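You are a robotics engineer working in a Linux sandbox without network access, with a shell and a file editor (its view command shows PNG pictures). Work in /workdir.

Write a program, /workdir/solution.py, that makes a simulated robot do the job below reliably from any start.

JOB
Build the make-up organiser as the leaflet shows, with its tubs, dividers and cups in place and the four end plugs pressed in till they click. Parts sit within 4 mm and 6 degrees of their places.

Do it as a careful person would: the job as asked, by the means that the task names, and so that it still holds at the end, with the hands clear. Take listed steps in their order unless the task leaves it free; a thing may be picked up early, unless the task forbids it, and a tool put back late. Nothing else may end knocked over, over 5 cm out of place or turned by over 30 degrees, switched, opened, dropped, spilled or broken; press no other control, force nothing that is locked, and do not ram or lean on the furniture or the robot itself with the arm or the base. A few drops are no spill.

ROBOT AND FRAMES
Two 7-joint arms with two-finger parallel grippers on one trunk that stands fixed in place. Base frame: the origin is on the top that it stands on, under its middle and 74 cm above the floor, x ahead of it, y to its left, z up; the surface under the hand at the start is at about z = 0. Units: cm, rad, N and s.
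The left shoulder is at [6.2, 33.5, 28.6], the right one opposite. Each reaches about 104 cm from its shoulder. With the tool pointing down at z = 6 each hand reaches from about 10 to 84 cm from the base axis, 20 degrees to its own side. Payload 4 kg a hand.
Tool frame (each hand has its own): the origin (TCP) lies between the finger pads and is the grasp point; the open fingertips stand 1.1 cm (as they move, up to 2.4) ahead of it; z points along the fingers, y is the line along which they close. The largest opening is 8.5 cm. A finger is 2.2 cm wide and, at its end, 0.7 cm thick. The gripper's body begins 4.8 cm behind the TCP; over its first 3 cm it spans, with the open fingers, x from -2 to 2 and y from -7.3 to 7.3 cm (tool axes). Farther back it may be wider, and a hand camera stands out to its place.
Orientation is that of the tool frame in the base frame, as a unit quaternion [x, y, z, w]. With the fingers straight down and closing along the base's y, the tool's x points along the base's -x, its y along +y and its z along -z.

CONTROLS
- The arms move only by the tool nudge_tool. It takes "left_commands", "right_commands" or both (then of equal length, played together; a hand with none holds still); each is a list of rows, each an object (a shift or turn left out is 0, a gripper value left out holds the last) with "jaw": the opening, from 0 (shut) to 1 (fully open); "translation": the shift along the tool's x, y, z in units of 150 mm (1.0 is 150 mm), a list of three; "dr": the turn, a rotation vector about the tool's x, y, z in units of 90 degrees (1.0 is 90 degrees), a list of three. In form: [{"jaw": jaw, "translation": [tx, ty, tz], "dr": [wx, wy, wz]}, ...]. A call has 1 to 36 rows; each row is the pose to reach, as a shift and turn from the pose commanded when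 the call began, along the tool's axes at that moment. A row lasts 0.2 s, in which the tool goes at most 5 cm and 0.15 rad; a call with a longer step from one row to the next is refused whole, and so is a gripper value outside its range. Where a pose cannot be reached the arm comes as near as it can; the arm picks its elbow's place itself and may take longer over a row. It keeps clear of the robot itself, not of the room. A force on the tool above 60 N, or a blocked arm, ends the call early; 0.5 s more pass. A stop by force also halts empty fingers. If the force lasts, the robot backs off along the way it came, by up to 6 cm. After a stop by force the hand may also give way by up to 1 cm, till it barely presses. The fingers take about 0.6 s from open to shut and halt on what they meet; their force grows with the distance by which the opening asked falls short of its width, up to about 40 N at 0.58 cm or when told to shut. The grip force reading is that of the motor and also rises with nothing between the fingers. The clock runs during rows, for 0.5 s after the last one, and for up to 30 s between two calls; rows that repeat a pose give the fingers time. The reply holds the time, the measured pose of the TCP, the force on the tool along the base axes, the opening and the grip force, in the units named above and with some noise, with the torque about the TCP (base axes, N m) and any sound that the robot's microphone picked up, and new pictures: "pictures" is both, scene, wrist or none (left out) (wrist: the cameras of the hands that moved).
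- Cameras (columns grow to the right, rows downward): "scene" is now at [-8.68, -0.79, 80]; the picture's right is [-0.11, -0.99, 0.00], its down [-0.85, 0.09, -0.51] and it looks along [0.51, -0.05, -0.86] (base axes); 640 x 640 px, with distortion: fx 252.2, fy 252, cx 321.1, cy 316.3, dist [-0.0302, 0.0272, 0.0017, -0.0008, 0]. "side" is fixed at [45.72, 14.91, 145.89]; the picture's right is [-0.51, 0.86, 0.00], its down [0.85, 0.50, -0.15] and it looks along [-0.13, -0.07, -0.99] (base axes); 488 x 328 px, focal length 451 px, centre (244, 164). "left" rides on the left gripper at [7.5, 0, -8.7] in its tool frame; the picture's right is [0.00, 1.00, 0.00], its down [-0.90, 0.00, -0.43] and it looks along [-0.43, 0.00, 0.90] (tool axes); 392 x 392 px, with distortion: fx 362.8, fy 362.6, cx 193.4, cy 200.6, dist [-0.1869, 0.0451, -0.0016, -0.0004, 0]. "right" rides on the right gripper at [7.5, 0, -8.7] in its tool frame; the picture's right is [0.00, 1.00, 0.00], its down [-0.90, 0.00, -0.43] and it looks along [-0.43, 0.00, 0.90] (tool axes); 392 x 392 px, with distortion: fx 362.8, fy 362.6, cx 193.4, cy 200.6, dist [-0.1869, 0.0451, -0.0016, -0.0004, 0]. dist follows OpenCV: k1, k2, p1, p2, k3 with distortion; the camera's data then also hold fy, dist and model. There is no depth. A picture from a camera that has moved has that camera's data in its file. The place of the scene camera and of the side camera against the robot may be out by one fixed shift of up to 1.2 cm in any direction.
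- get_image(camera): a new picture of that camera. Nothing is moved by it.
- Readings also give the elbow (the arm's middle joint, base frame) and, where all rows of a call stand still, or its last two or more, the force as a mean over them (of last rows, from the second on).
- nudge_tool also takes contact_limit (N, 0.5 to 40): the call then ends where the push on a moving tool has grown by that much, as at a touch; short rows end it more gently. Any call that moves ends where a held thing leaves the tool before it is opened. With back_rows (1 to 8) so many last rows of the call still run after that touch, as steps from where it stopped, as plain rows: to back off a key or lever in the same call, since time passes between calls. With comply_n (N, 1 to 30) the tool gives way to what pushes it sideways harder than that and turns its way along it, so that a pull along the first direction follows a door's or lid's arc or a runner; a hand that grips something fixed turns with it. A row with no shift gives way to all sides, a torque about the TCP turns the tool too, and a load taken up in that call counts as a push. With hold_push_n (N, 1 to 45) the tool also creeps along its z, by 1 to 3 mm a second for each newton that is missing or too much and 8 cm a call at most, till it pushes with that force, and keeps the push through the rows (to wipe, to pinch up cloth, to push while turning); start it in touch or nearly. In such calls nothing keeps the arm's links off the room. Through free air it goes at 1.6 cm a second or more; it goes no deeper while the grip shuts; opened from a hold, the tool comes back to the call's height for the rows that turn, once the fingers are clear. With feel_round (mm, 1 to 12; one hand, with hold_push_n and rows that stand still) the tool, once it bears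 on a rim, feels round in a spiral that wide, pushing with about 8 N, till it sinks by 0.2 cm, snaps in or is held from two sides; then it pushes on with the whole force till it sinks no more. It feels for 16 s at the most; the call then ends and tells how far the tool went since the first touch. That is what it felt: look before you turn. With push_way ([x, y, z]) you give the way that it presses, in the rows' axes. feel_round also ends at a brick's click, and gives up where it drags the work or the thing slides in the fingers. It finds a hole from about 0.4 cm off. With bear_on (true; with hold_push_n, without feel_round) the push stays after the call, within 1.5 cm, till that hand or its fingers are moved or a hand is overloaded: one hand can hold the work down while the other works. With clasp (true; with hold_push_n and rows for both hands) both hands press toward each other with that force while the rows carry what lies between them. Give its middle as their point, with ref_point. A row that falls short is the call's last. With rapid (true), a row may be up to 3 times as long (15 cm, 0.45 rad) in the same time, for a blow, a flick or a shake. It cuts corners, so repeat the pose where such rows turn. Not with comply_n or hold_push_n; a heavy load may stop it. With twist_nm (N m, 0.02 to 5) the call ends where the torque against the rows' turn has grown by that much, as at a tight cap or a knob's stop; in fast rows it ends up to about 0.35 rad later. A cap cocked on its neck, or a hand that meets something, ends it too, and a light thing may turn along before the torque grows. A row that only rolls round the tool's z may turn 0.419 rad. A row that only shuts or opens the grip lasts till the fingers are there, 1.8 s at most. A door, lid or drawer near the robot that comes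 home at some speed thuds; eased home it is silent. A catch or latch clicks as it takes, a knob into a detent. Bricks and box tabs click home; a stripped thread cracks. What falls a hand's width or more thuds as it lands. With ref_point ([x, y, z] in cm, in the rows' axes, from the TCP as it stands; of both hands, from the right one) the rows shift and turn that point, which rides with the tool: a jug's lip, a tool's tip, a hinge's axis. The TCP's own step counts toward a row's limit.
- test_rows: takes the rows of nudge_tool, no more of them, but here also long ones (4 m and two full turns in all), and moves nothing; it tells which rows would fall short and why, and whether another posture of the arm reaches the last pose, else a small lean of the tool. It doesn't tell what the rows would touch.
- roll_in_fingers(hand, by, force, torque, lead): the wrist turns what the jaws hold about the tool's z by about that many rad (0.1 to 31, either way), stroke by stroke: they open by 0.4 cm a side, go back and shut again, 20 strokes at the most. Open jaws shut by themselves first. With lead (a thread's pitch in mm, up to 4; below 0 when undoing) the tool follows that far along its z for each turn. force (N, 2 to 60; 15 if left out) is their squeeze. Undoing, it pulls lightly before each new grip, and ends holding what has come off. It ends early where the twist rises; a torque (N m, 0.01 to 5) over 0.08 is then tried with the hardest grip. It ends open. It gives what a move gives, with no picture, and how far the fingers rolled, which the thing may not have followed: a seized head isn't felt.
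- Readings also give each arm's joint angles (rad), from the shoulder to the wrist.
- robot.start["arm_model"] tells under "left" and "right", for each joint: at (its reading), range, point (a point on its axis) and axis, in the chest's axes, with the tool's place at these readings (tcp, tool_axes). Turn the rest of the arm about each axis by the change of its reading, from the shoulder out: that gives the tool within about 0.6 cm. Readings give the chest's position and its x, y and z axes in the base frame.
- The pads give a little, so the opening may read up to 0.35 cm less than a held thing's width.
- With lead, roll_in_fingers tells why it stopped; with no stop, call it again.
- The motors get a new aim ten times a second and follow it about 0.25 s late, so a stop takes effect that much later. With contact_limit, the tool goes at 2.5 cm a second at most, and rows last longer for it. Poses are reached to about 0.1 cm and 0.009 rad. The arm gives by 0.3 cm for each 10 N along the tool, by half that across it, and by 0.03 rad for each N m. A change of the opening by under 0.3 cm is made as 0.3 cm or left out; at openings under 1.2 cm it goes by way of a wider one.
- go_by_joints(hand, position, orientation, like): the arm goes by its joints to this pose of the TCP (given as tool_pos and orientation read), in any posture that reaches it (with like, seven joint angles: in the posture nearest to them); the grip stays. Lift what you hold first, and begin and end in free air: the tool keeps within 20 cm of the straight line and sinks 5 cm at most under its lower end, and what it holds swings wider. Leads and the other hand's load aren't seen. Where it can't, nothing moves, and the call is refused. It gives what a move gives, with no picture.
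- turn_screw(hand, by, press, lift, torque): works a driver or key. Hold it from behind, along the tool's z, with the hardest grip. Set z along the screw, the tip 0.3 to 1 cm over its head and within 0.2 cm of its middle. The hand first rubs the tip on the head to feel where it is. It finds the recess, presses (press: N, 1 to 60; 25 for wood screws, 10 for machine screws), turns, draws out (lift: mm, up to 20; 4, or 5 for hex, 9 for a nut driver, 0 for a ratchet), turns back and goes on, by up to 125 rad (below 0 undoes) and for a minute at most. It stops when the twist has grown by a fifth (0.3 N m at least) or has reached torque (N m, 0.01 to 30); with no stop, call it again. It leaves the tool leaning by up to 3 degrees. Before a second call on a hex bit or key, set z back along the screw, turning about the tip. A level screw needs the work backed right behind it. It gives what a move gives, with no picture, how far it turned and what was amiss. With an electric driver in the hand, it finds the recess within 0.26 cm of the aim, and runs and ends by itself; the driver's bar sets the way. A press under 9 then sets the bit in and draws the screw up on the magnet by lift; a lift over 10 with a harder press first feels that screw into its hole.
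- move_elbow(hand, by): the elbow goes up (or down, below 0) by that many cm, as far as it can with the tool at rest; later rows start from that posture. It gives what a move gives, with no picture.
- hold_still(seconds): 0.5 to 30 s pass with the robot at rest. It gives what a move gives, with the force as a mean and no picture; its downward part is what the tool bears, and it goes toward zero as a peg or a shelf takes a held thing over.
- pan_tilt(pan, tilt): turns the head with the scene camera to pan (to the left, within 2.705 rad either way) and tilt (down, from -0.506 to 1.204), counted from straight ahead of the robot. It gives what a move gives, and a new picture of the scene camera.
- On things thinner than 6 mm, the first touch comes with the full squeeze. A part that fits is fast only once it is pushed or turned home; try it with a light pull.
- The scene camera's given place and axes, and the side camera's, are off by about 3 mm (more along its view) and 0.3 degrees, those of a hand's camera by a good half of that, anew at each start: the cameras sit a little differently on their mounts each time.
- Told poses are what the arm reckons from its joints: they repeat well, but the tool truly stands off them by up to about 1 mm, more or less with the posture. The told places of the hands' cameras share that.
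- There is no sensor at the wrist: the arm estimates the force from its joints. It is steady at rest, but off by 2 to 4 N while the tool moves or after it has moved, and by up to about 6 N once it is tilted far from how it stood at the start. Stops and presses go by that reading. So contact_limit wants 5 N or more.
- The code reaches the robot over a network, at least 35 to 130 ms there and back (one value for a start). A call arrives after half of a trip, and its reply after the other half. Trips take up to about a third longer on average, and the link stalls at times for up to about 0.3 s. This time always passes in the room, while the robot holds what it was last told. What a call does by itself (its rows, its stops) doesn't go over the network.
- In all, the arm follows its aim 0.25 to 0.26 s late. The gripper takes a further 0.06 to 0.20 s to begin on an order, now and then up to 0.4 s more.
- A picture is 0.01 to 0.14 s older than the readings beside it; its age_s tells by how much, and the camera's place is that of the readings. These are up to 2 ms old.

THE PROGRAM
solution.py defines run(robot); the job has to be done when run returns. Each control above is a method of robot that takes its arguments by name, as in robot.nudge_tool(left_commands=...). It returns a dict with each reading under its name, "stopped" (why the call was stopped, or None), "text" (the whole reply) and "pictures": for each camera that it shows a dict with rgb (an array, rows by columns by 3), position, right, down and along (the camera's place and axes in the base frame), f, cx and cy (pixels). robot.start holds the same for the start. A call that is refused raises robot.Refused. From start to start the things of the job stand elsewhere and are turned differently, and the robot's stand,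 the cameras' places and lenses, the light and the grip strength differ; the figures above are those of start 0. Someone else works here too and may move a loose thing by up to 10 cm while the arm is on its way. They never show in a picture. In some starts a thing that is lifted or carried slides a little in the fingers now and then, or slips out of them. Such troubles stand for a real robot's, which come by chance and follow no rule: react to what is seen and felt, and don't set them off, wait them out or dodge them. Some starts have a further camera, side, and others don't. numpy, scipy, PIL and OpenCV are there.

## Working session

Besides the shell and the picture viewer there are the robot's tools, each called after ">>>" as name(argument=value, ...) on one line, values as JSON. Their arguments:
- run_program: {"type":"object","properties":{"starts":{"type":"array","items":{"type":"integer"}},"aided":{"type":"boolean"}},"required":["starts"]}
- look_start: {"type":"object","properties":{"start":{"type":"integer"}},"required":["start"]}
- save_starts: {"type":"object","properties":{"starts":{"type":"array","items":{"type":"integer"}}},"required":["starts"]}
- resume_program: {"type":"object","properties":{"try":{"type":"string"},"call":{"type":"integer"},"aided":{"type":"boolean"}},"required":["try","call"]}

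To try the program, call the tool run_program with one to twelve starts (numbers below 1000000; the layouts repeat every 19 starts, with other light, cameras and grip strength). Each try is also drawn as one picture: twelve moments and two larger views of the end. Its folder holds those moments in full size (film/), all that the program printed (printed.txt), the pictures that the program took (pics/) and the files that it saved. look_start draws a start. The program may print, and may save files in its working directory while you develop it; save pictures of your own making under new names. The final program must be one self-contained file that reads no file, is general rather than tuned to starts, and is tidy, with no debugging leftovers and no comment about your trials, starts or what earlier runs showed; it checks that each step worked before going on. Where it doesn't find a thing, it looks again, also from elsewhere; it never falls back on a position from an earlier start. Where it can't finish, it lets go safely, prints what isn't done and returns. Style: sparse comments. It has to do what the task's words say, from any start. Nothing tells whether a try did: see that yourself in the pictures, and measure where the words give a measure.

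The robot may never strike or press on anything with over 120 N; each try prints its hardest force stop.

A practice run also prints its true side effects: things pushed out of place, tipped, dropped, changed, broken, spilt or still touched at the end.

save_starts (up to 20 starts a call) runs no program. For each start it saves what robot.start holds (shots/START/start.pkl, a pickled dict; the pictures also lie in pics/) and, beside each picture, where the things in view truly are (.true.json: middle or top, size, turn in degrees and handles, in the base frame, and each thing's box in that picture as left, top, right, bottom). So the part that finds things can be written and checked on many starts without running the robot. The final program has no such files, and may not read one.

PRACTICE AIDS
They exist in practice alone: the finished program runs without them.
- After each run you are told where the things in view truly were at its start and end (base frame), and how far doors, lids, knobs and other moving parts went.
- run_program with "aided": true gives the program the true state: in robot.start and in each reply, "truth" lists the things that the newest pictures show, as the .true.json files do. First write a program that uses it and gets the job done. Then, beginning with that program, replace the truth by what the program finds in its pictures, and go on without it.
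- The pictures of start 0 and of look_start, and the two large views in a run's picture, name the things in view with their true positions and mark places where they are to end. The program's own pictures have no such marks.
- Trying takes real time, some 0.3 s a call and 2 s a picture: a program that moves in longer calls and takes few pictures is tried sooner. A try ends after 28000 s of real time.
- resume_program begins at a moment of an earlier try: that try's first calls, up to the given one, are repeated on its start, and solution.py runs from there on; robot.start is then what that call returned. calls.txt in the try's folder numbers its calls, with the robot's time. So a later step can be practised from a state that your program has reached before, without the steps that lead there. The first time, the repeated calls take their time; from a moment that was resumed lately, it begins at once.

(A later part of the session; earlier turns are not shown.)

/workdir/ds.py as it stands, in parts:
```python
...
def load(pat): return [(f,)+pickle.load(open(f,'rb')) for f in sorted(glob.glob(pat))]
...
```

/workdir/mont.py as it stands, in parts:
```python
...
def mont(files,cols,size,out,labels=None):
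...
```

View /workdir/v/a.png

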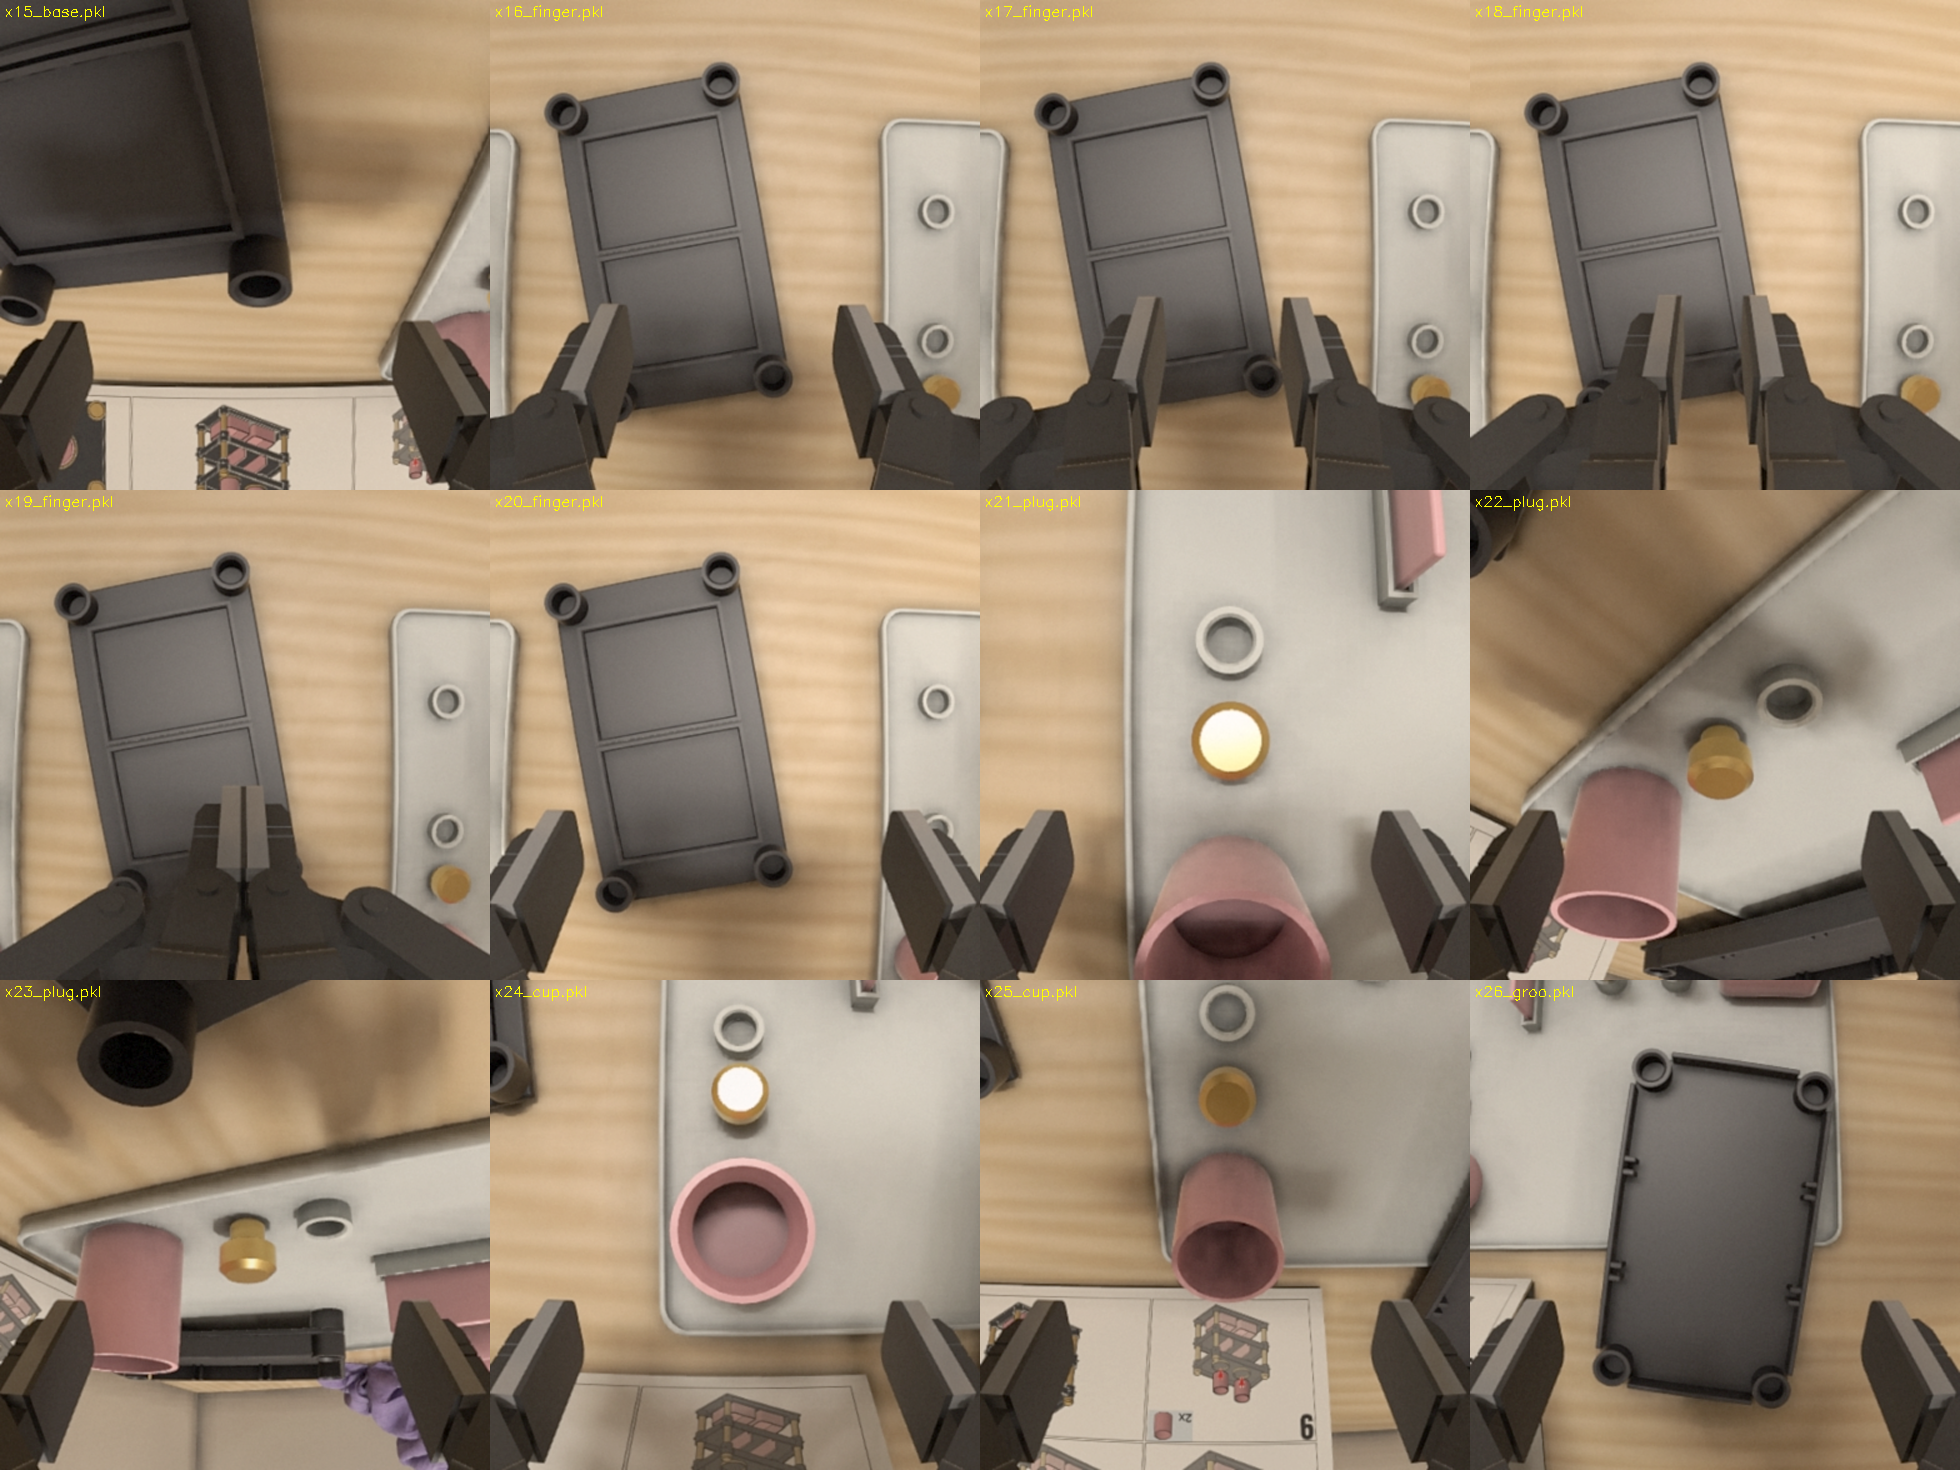

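View /workdir/v/b.png

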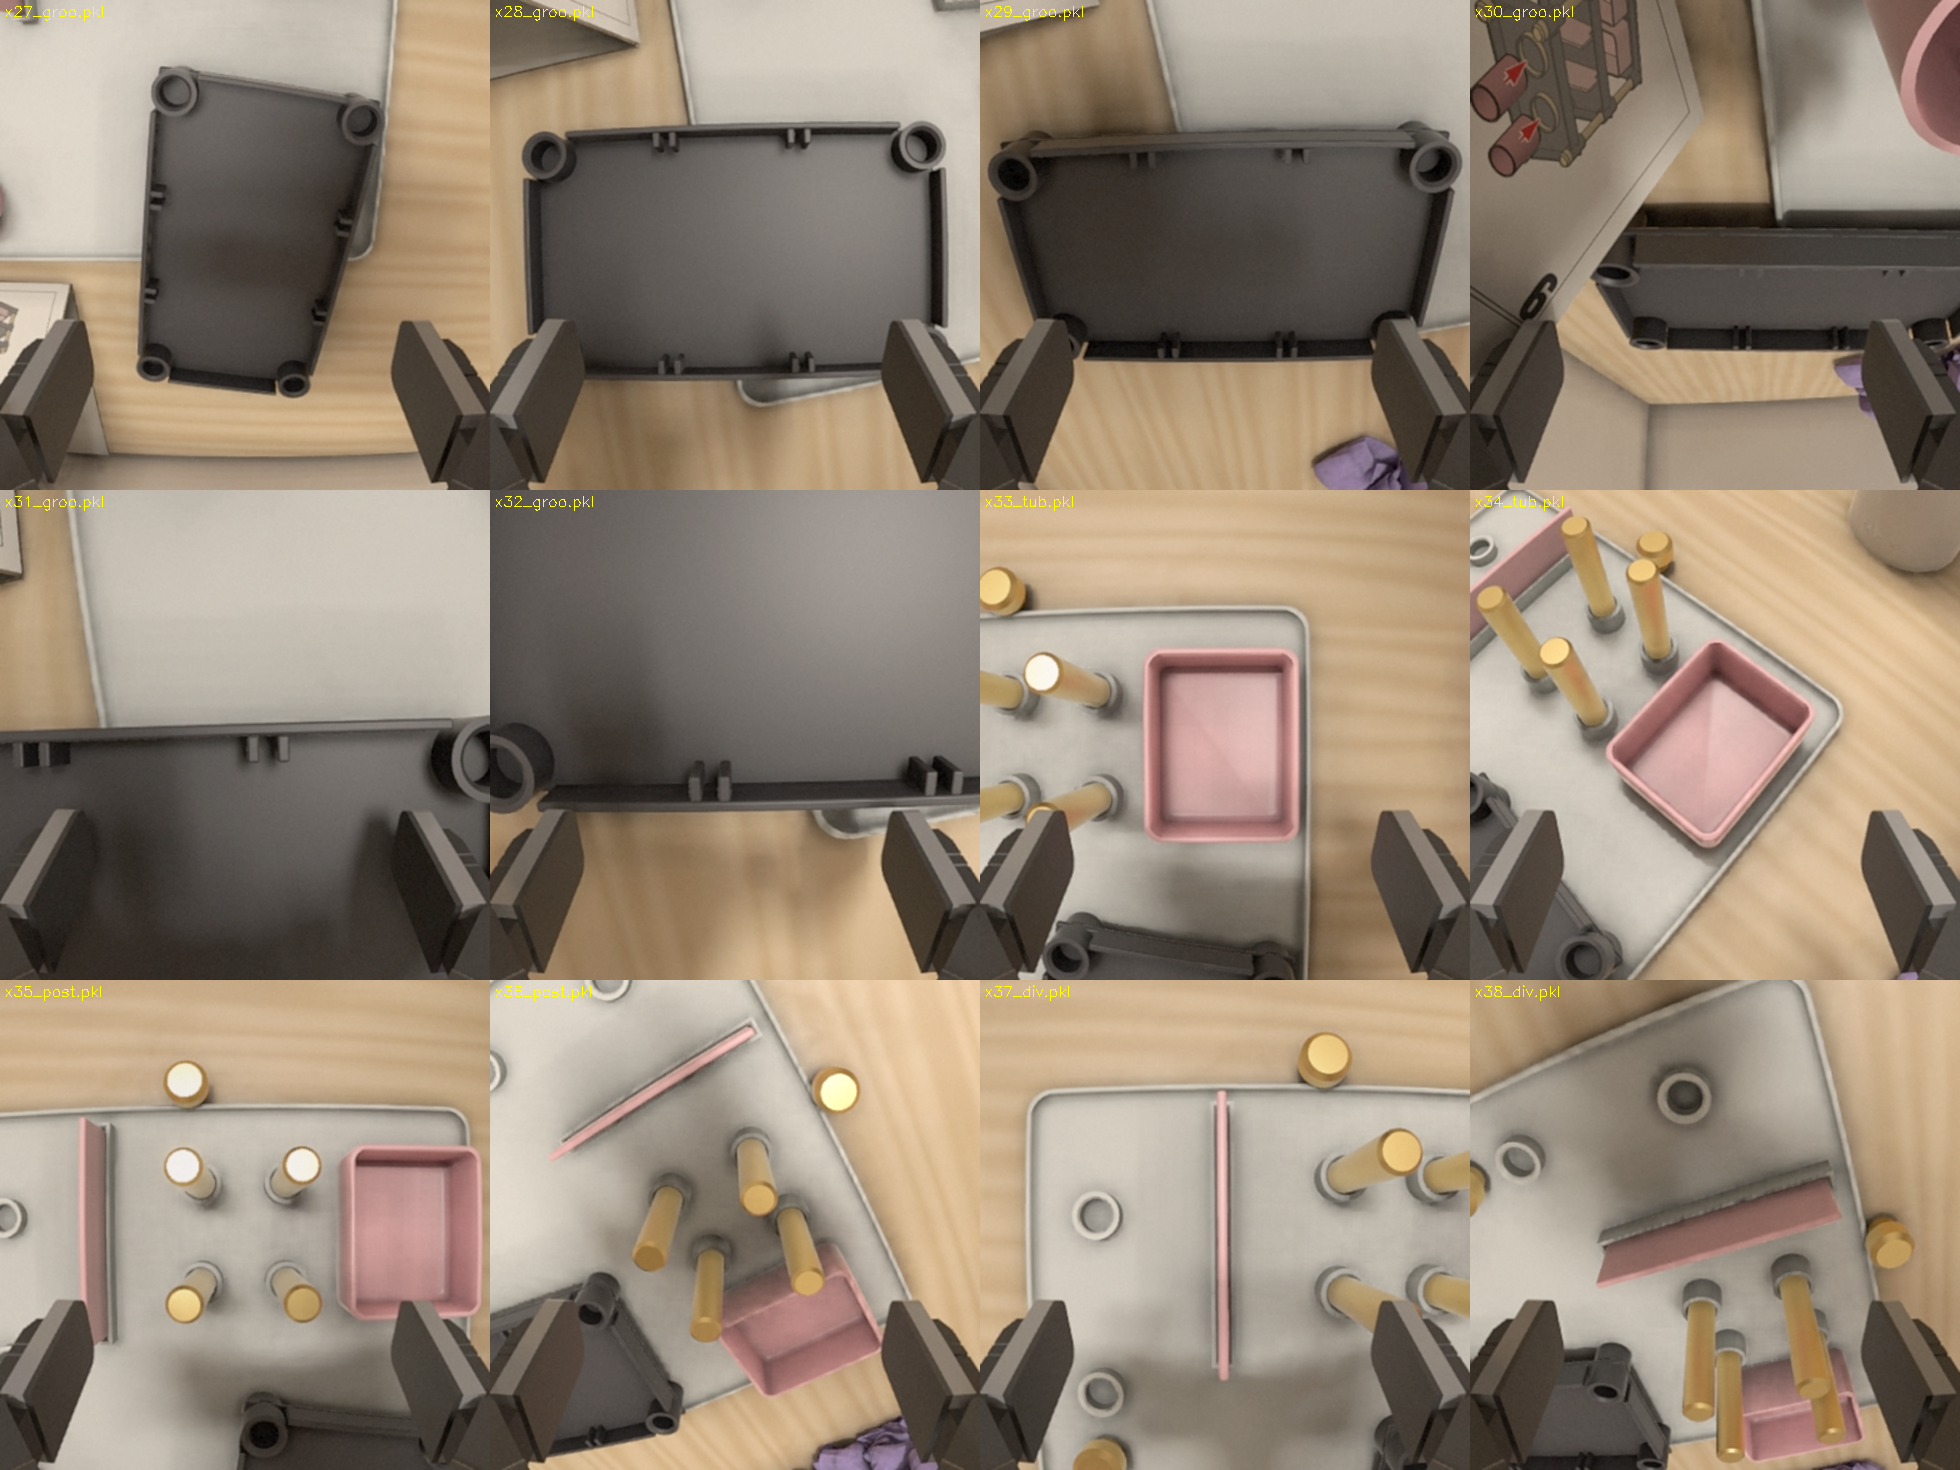

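View /workdir/v/c.png

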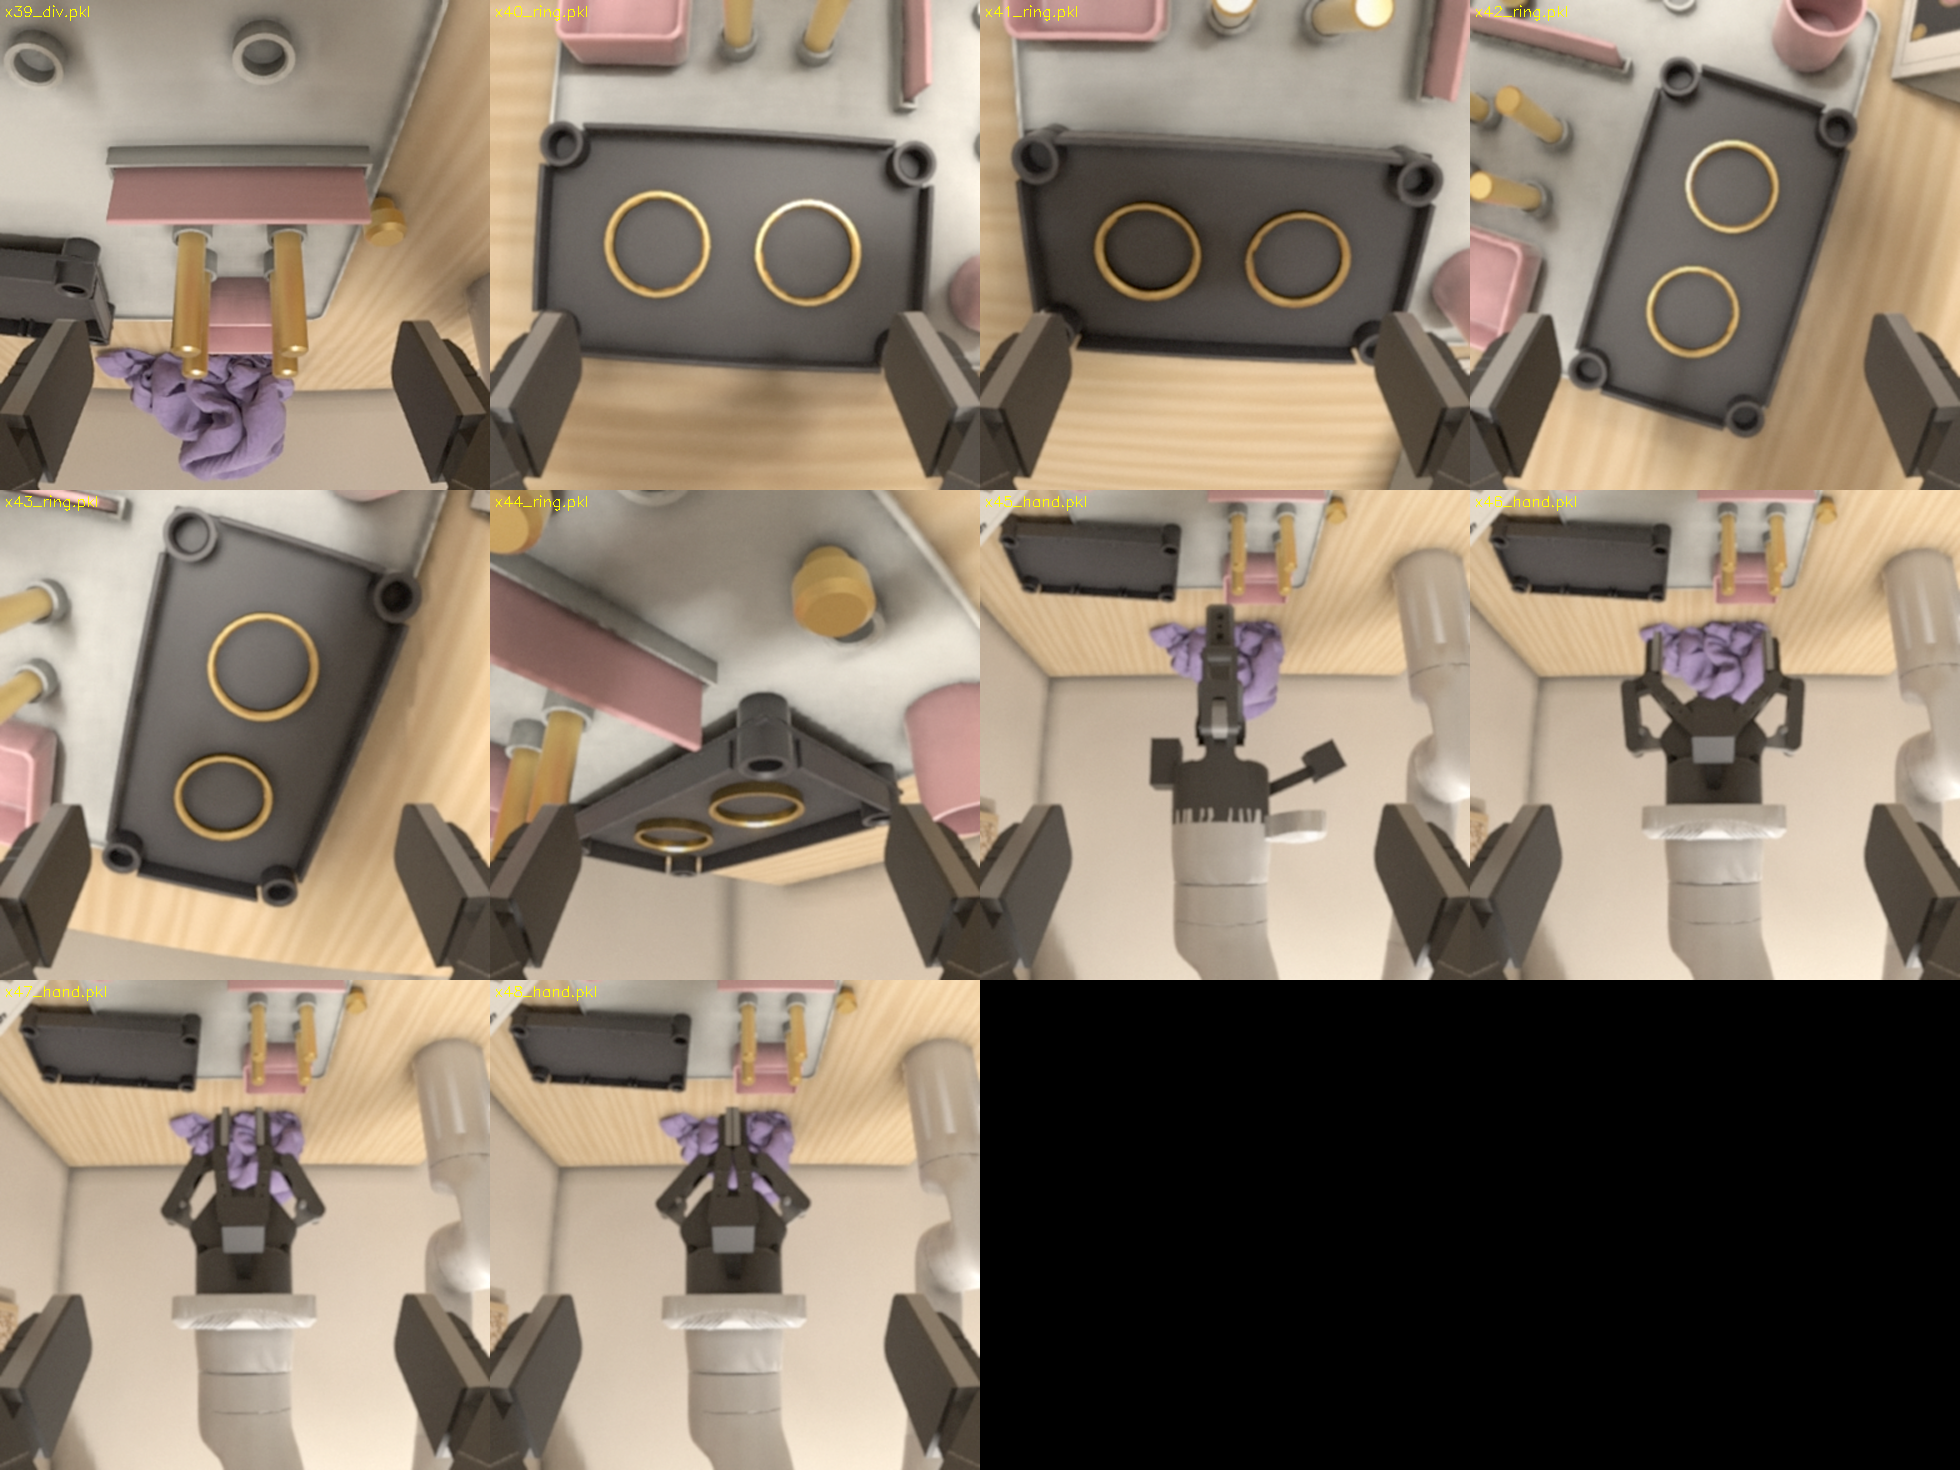

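```bash
cd /workdir; cat > rs.py <<'E'
# research tool: multi-view edge fit with free dimensions
import numpy as np, cv2, pickle, glob
from scipy.spatial.transform import Rotation as Rot
np.set_printoptions(precision=3,suppress=True,linewidth=200)
def rv(w): return Rot.from_rotvec(w).as_matrix()
def rz(a): return rv([0,0,a])
_s,_c=np.sin(np.radians(25.5)),np.cos(np.radians(25.5))
MR=np.array([[0,1,0],[-_c,0,-_s],[-_s,0,_c]]).T
MT=np.array([7.5,0,-8.73])
class V:
    def __init__(s,p,d,h):
        s.p=p; s.h=h; s.d=d
        Rc=np.array([p['right'],p['down'],p['along']]).T
        s.Rt=Rot.from_matrix(Rc@MR.T).as_matrix(); s.pt=np.array(d[h+'_tool_pos']); s.gap=d[h+'_finger_gap']
        s.img=p['rgb'].astype(np.float32); s.set(np.zeros(6))
    def set(s,m,off=0):
        s.R=s.Rt@rv(m[3:])@MR; s.c=s.pt+s.Rt@(MT+m[:3])+off
    def proj(s,P):
        q=(P-s.c)@s.R; x=q[...,0]/q[...,2]; y=q[...,1]/q[...,2]; k1,k2,p1,p2,k3=s.p['dist']; r2=x*x+y*y
        f=1+k1*r2+k2*r2*r2
        return np.stack([s.p['f']*(x*f+2*p1*x*y+p2*(r2+2*x*x))+s.p['cx'],s.p['fy']*(y*f+p1*(r2+2*y*y)+2*p2*x*y)+s.p['cy']],-1)
    def ray(s,uv):
        K=np.array([[s.p['f'],0,s.p['cx']],[0,s.p['fy'],s.p['cy']],[0,0,1]])
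        x=cv2.undistortPoints(np.array(uv,float).reshape(-1,1,2),K,np.array(s.p['dist'])).reshape(-1,2)
        return np.c_[x,np.ones(len(x))]@s.R.T
    def onz(s,uv,z):
        r=s.ray(uv); return s.c+r*((z-s.c[2])/r[:,2:])
def views(pat): return [V(*pickle.load(open(f,'rb'))) for f in sorted(glob.glob(pat))]
class S:
    def __init__(s): s.P=[];s.T=[];s.B=[];s.C=[];s.L=[]
    def line(s,a,b,n=8):
        a=np.array(a,float);b=np.array(b,float);t=(np.arange(n)+.5)/n
        s.P.append(a+t[:,None]*(b-a)); s.T.append(np.tile((b-a)/np.linalg.norm(b-a),(n,1)))
    def ring(s,x,y,r,z,n=24):
        a=np.arange(n)*2*np.pi/n
        s.P.append(np.c_[x+r*np.cos(a),y+r*np.sin(a),np.full(n,z)]); s.T.append(np.c_[-np.sin(a),np.cos(a),0*a])
    def rect(s,x0,x1,y0,y1,z,nx=8,ny=8,m=0):
        for y in(y0,y1): 
            if nx: s.line([x0+m,y,z],[x1-m,y,z],nx)
        for x in(x0,x1): 
            if ny: s.line([x,y0+m,z],[x,y1-m,z],ny)
    def box(s,x0,x1,y0,y1,z0,z1): s.B.append([min(x0,x1),min(y0,y1),z0,max(x0,x1),max(y0,y1),z1])
    def tube(s,x,y,ri,ro,z0,z1,limb=4):
        s.C.append([x,y,ri,ro,z0,z1])
        if limb: s.L.append([x,y,ro,z0,z1,limb])
    def edges(s,c):
        P=list(s.P);T=list(s.T)
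        for x,y,r,z0,z1,n in s.L:
            d=c[:2]-[x,y]; D=np.hypot(*d); a=np.arctan2(d[1],d[0]); b=np.arccos(min(r/D,1))
            z=z0+(np.arange(n)+.5)/n*(z1-z0)
            for g in(a+b,a-b):
                P.append(np.c_[np.full(n,x+r*np.cos(g)),np.full(n,y+r*np.sin(g)),z]);T.append(np.tile([0,0,1.],(n,1)))
        return np.vstack(P),np.vstack(T)
    def hidden(s,P,c,e=0.02):
        D=c-P; D=np.where(abs(D)<1e-9,1e-9,D); h=np.zeros(len(P),bool)
        if s.B:
            B=np.array(s.B); a=(B[None,:,:3]+e-P[:,None])/D[:,None]; b=(B[None,:,3:]-e-P[:,None])/D[:,None]
            t0=np.minimum(a,b).max(2);t1=np.maximum(a,b).min(2); h|=((t1>np.maximum(t0,0))&(t0<1)).any(1)
        if s.C:
            C=np.array(s.C); a=(C[:,4]+e-P[:,2:])/D[:,2:]; b=(C[:,5]-e-P[:,2:])/D[:,2:]
            t0=np.maximum(np.minimum(a,b),0);t1=np.minimum(np.maximum(a,b),1)
            o=P[:,None,:2]-C[None,:,:2]; d=D[:,None,:2]; tm=np.clip(-(o*d).sum(2)/(d*d).sum(2),t0,np.maximum(t0,t1))
            r=lambda t:np.linalg.norm(o+t[...,None]*d,axis=2)
            h|=((t1>t0)&(r(tm)<C[:,3]-e)&(np.maximum(r(t0),r(t1))>C[:,2]+e)).any(1)
        return h
def fingers(gap):
    s=S(); tip=2.4-1.3*(gap/8.5)**2.5
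    for g in(1,-1):
        s.box(-1.3,1.3,g*(gap/2-.15),g*(gap/2+1.6),-4,tip+.2); s.box(-2,2,g*(gap/2),g*8,-8,tip-3.3)
    return s
def match(v,uv,n,R,sig):
    k=np.arange(-R-1,R+1.01,.5); t=np.c_[-n[:,1],n[:,0]]; pr=0
    for o in(-1,0,1):
        q=(uv[:,None]+k[None,:,None]*n[:,None]+o*t[:,None]).astype(np.float32)
        pr=pr+cv2.remap(v.img,q[...,0],q[...,1],cv2.INTER_CUBIC,borderMode=cv2.BORDER_REPLICATE)/3
    g=np.linalg.norm(pr[:,2:]-pr[:,:-2],axis=2); k=k[1:-1]
    pk=(g[:,1:-1]>=g[:,:-2])&(g[:,1:-1]>g[:,2:])
    sc=np.where(pk,np.minimum(g[:,1:-1],25)**.7*np.exp(-.5*(k[1:-1]/sig)**2),0); j=sc.argmax(1)+1; i=np.arange(len(uv))
    a,b,c=g[i,j-1],g[i,j],g[i,j+1]
    off=k[j]+.5*np.clip(.5*(a-c)/np.minimum(a-2*b+c,-1e-6),-1,1)
    return off,np.where(sc.max(1)>0,np.clip((b-2)/10,0,1),0)
def solve(vs,build,par,free,sig={},sched=(6,4,3,2,2,1.5,1.5,1.5,1.5),voff=0.04,out=None,fing=True,quiet=False):
    """par: dict of floats incl. x,y,z,yaw,tx,ty and mount m0..m5"""
    par=dict(par); p0=dict(par)
    for i in range(len(vs)):
        for a in range(3): par[f'o{i}_{a}']=p0[f'o{i}_{a}']=0.
    fr=list(free)+([f'o{i}_{a}' for i in range(len(vs)) for a in range(3)] if voff else [])
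    def setup(p,i):
        v=vs[i]; v.set(np.array([p.get(f'm{k}',0) for k in range(6)]),np.array([p[f'o{i}_{a}'] for a in range(3)]))
        if p.get('inhand'): return v.Rt,v.pt
        return rv([p.get('tx',0),p.get('ty',0),0])@rz(p.get('yaw',0)),np.array([p['x'],p['y'],p['z']])
    def pts(p,i,s):
        R,t=setup(p,i); c=R.T@(vs[i].c-t); P,T=s.edges(c); return P,T,c,R,t
    for R_ in sched:
        J=[];r=[];W=[];dbg=[]
        mk=(lambda p,i:build(p,vs[i])) if par.get('inhand') else None
        sh={k:build({**par,k:par[k]+1e-4}) for k in free} if not mk else None; s0=build(par) if not mk else None
        for i,v in enumerate(vs):
            s=mk(par,i) if mk else s0
            P,T,c,R,t=pts(par,i,s); Pw=P@R.T+t; uv=v.proj(Pw); d=v.proj(Pw+.01*T@R.T)-uv; L=np.linalg.norm(d,axis=1); n=np.c_[d[:,1],-d[:,0]]/L[:,None]
            ok=~s.hidden(P,c)&(uv>4).all(1)&(uv<387).all(1)&(L>.02)&(((Pw-v.c)@v.R)[:,2]>0.7*np.linalg.norm(Pw-v.c,axis=1))
            if fing: ok&=~fingers(v.gap).hidden((Pw-v.pt)@v.Rt,MT)
            if not ok.any(): dbg.append((uv[ok],n[ok],np.zeros(0),np.zeros(0)));continue
            off,w=match(v,uv[ok],n[ok],np.ceil(R_),R_*.6); Ji=np.zeros((ok.sum(),len(fr)))
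            for j,k in enumerate(fr):
                if k[0]=='o' and k[1].isdigit() and not k.startswith(f'o{i}_'): continue
                q={**par,k:par[k]+1e-4}
                P2,_,_,R2,t2=pts(q,i,mk(q,i) if mk else sh.get(k,s0)); Ji[:,j]=((v.proj(P2[ok]@R2.T+t2)-uv[ok])*n[ok]).sum(1)/1e-4
            J.append(Ji);r.append(off);W.append(w);dbg.append((uv[ok],n[ok],off,w)); setup(par,i)
        J=np.vstack(J);r=np.concatenate(r);W=np.concatenate(W)
        pr=np.array([1/(voff if k[0]=='o' and k[1].isdigit() else sig.get(k,1.))**2 for k in fr]); dp0=np.array([p0[k]-par[k] for k in fr]); dx=np.zeros(len(fr))
        for it in range(5):
            w=W/(1+((r-J@dx)/(R_*.3))**2)/.7**2; H=J.T@(J*w[:,None])+np.diag(pr); dx=np.linalg.solve(H,J.T@(w*r)+pr*dp0)
        for k,d in zip(fr,dx): par[k]+=d
    sd=np.sqrt(np.diag(np.linalg.inv(H)))
    if not quiet:
        print('n',len(r),'med|r| %.2f'%np.median(abs(r[W>.5])),' '.join('%s=%.3f(%.3f)'%(k,par[k],e) if k not in('m3','m4','m5','yaw','tx','ty') else '%s=%.2fd(%.2f)'%(k,np.degrees(par[k]),np.degrees(e)) for k,e in zip(free,sd)))
        if voff: print('offs',np.array([[par[f'o{i}_{a}'] for a in range(3)] for i in range(len(vs))]).T)
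    if out:
        from mont import mont
        ims=[]
        for v,(uv,n,off,w) in zip(vs,dbg):
            Z=4; im=cv2.resize((255*(v.img[...,::-1]/255)**.6).astype(np.uint8),None,fx=Z,fy=Z,interpolation=cv2.INTER_CUBIC)
            for a,b,o,ww in zip(uv,n,off,w):
                cv2.circle(im,tuple(np.round((a+.5)*Z-.5).astype(int)),2,(0,255,0) if abs(o)<.6 and ww>.1 else (0,0,255),-1)
            if len(uv):
                lo=np.maximum(uv.min(0)*Z-40,0).astype(int);hi=(uv.max(0)*Z+40).astype(int); im=im[lo[1]:hi[1],lo[0]:hi[0]]
            ims.append(im)
        mont(ims[:6],3 if len(ims)>4 else 2,640 if len(ims)>4 else 800,out)
    return {k:v for k,v in par.items() if not(k[0]=='o' and k[1].isdigit())}
E
cat > g1.py <<'E'
from rs import *
vs=views('runs/004_start0/x*_base.pkl')
def base(p):
    s=S(); s.box(-p['L'],p['L'],-p['W'],p['W'],0,p['H'])
    s.rect(-p['L'],p['L'],-p['W'],p['W'],p['H'],24,14,.2)
    s.rect(-p['L'],p['L'],-p['W'],p['W'],0,24,14,.2)
    for a in(1,-1):
        for b in(1,-1):
            x,y=a*p['sx'],b*p['sy']; s.tube(x,y,p['ri'],p['ro'],p['H'],p['sh']); s.ring(x,y,p['ro'],p['sh']); s.ring(x,y,p['ri'],p['sh'])
        s.rect(a*p['f0'],a*p['f1'],-p['fy'],p['fy'],p['fh'],8,8) if a>0 else s.rect(a*p['f1'],a*p['f0'],-p['fy'],p['fy'],p['fh'],8,8)
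    return s
v=vs[0]
import sys
par=dict(x=31.6,y=-8.3,z=0,yaw=np.radians(10),L=11,W=6.5,H=.6,sx=9.8,sy=5.35,ri=.85,ro=1.2,sh=2.6,f0=.35,f1=7.85,fy=4.65,fh=.9,**{f'm{k}':0. for k in range(6)})
M=[f'm{k}' for k in range(6)]; sg={**{k:.2 for k in M[:3]},**{k:.004 for k in M[3:]},'z':.1}
par=solve(vs,base,par,['x','y','yaw']+M,sg,voff=0,sched=(8,6,4,3))
par=solve(vs,base,par,['x','y','z','yaw','L','W','H','sx','sy','ri','ro','sh','f0','f1','fy','fh']+M,sg,voff=.04,sched=(4,3,3,2,2,2,1.5,1.5),out='v/a.png')
pickle.dump(par,open('g1.pkl','wb'))
E
time python3 g1.py
```

```text
n 4326 med|r| 0.59 x=31.566(0.002) y=-8.242(0.002) yaw=9.88d(0.02) m0=0.126(0.005) m1=0.094(0.007) m2=-0.139(0.005) m3=0.19d(0.02) m4=0.00d(0.01) m5=0.08d(0.02)
n 4305 med|r| 0.21 x=31.576(0.013) y=-8.223(0.013) z=-0.081(0.036) yaw=9.76d(0.07) L=10.941(0.016) W=6.452(0.010) H=0.815(0.022) sx=9.764(0.014) sy=5.278(0.008) ri=0.793(0.002) ro=1.242(0.002) sh=2.640(0.019) f0=0.319(0.004) f1=7.813(0.012) fy=4.573(0.007) fh=0.963(0.019) m0=0.104(0.024) m1=0.013(0.021) m2=-0.001(0.043) m3=0.02d(0.03) m4=-0.07d(0.03) m5=0.09d(0.07)
offs [[-0.009  0.009  0.006  0.03   0.031 -0.012 -0.016  0.011  0.01   0.014 -0.011 -0.038 -0.019 -0.017  0.011]
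 [-0.013 -0.006  0.044  0.005  0.019 -0.006 -0.019 -0.002 -0.032  0.    -0.005 -0.006  0.054 -0.043  0.01 ]
 [-0.019  0.008 -0.001 -0.007  0.022 -0.005 -0.012  0.027  0.     0.013  0.002 -0.027 -0.019 -0.048  0.079]]
real	0m2.559s
user	0m3.081s
sys	0m0.308s
```

View /workdir/v/a.png

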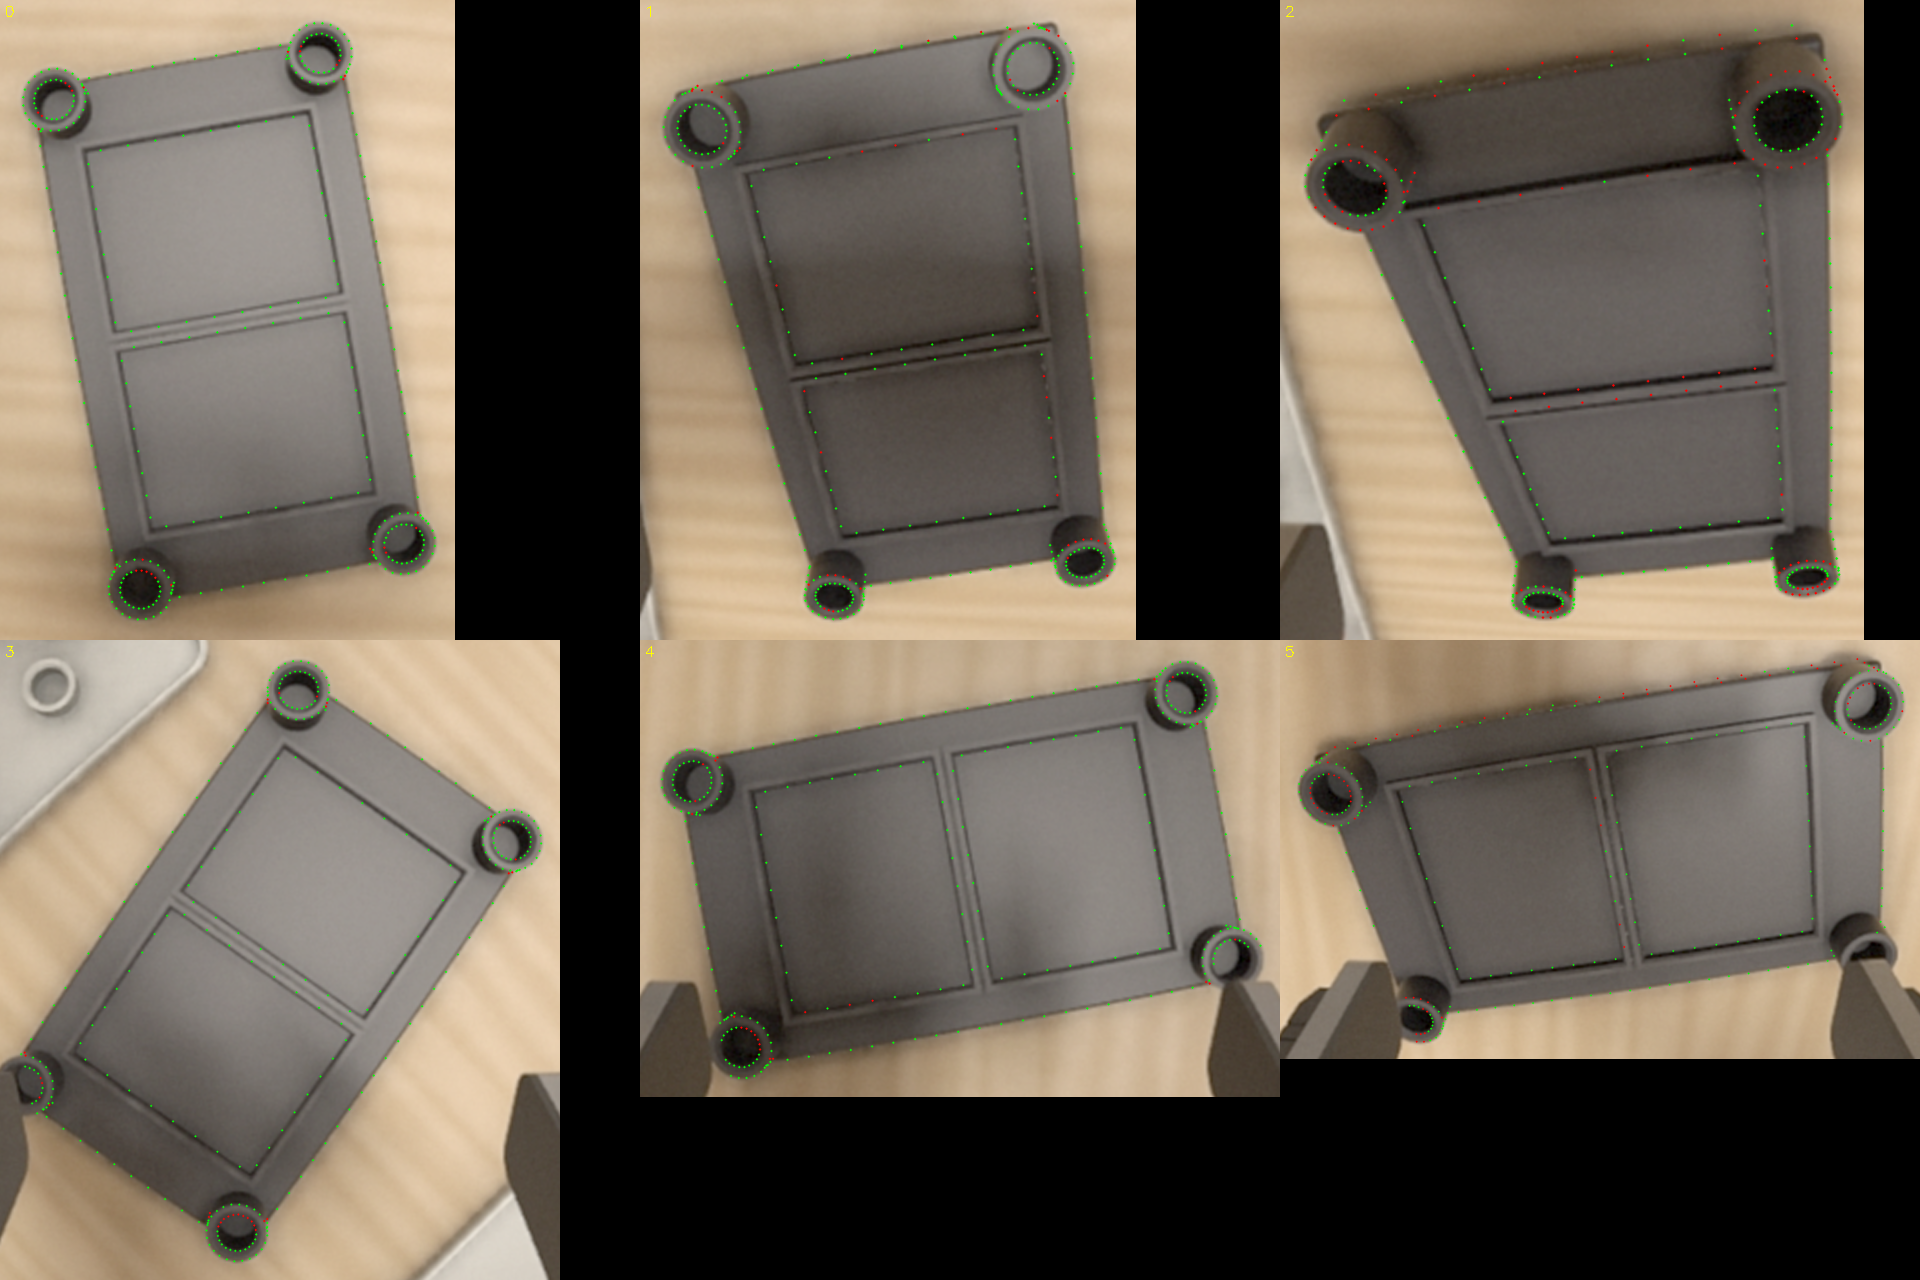

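```bash
cd /workdir; python3 - <<'E'
s=open('rs.py').read()
s=s.replace("s.img=p['rgb'].astype(np.float32); s.set","s.img=p['rgb'].astype(np.float32); s.lin=(s.img/255)**GAM; s.set")
s=s.replace("class V:","import os\nGAM=float(os.environ.get('GAM',2.2))\nclass V:")
s=s.replace("cv2.remap(v.img,","cv2.remap(v.lin,")
s=s.replace("g=np.linalg.norm(pr[:,2:]-pr[:,:-2],axis=2); k=k[1:-1]","g=np.linalg.norm(pr[:,2:]-pr[:,:-2],axis=2); k=k[1:-1]; e=255*np.maximum(pr,0)**(1/GAM); ge=np.linalg.norm(e[:,2:]-e[:,:-2],axis=2)")
s=s.replace("np.minimum(g[:,1:-1],25)","np.minimum(ge[:,1:-1],25)").replace("np.clip((b-2)/10,0,1)","np.clip((ge[i,j]-2)/10,0,1)").replace("-1e-6),-1,1)","-1e-9),-1,1)")
open('rs.py','w').write(s)
E
for g in 1 1.6 2.2 3; do echo GAM $g; GAM=$g python3 g1.py | grep -v '^ \[\|offs' | tail -1; done; python3 g1.py
```

```text
GAM 1
n 4305 med|r| 0.21 x=31.576(0.013) y=-8.223(0.013) z=-0.083(0.036) yaw=9.76d(0.07) L=10.941(0.016) W=6.453(0.010) H=0.817(0.021) sx=9.765(0.014) sy=5.278(0.008) ri=0.793(0.002) ro=1.242(0.002) sh=2.643(0.019) f0=0.319(0.004) f1=7.813(0.012) fy=4.573(0.007) fh=0.965(0.019) m0=0.105(0.024) m1=0.014(0.021) m2=-0.002(0.043) m3=0.02d(0.03) m4=-0.07d(0.03) m5=0.09d(0.07)
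GAM 1.6
n 4304 med|r| 0.21 x=31.575(0.013) y=-8.221(0.013) z=-0.099(0.036) yaw=9.76d(0.07) L=10.946(0.016) W=6.458(0.010) H=0.863(0.022) sx=9.774(0.014) sy=5.285(0.008) ri=0.801(0.002) ro=1.244(0.002) sh=2.665(0.020) f0=0.316(0.004) f1=7.810(0.012) fy=4.569(0.007) fh=0.986(0.019) m0=0.131(0.024) m1=0.009(0.021) m2=-0.007(0.043) m3=0.01d(0.03) m4=-0.12d(0.03) m5=0.09d(0.07)
GAM 2.2
n 4303 med|r| 0.23 x=31.575(0.013) y=-8.221(0.013) z=-0.120(0.036) yaw=9.76d(0.07) L=10.957(0.017) W=6.468(0.010) H=0.890(0.022) sx=9.781(0.014) sy=5.290(0.008) ri=0.806(0.002) ro=1.247(0.002) sh=2.696(0.020) f0=0.313(0.004) f1=7.807(0.012) fy=4.565(0.007) fh=1.003(0.019) m0=0.139(0.024) m1=0.005(0.021) m2=-0.015(0.043) m3=-0.00d(0.03) m4=-0.13d(0.03) m5=0.09d(0.07)
GAM 3
n 4300 med|r| 0.21 x=31.574(0.013) y=-8.224(0.013) z=-0.111(0.037) yaw=9.83d(0.07) L=10.965(0.017) W=6.479(0.010) H=0.875(0.023) sx=9.773(0.014) sy=5.288(0.008) ri=0.800(0.003) ro=1.246(0.002) sh=2.764(0.021) f0=0.307(0.004) f1=7.796(0.012) fy=4.557(0.007) fh=0.986(0.021) m0=0.118(0.024) m1=0.006(0.021) m2=-0.021(0.043) m3=0.03d(0.03) m4=-0.08d(0.03) m5=0.02d(0.07)
n 4326 med|r| 0.64 x=31.570(0.002) y=-8.249(0.002) yaw=9.90d(0.02) m0=0.106(0.005) m1=0.088(0.007) m2=-0.126(0.005) m3=0.20d(0.02) m4=0.02d(0.01) m5=0.07d(0.02)
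n 4303 med|r| 0.23 x=31.575(0.013) y=-8.221(0.013) z=-0.120(0.036) yaw=9.76d(0.07) L=10.957(0.017) W=6.468(0.010) H=0.890(0.022) sx=9.781(0.014) sy=5.290(0.008) ri=0.806(0.002) ro=1.247(0.002) sh=2.696(0.020) f0=0.313(0.004) f1=7.807(0.012) fy=4.565(0.007) fh=1.003(0.019) m0=0.139(0.024) m1=0.005(0.021) m2=-0.015(0.043) m3=-0.00d(0.03) m4=-0.13d(0.03) m5=0.09d(0.07)
offs [[-0.019 -0.001  0.     0.023  0.032 -0.012 -0.001  0.016  0.016  0.013 -0.016 -0.046 -0.018  0.005  0.007]
 [-0.013 -0.006  0.045  0.001  0.012 -0.006 -0.026 -0.004 -0.031 -0.004 -0.005 -0.003  0.049 -0.027  0.017]
 [-0.03   0.002  0.013 -0.014  0.018  0.012 -0.001  0.021 -0.007  0.007 -0.01  -0.033 -0.023 -0.055  0.118]]
```

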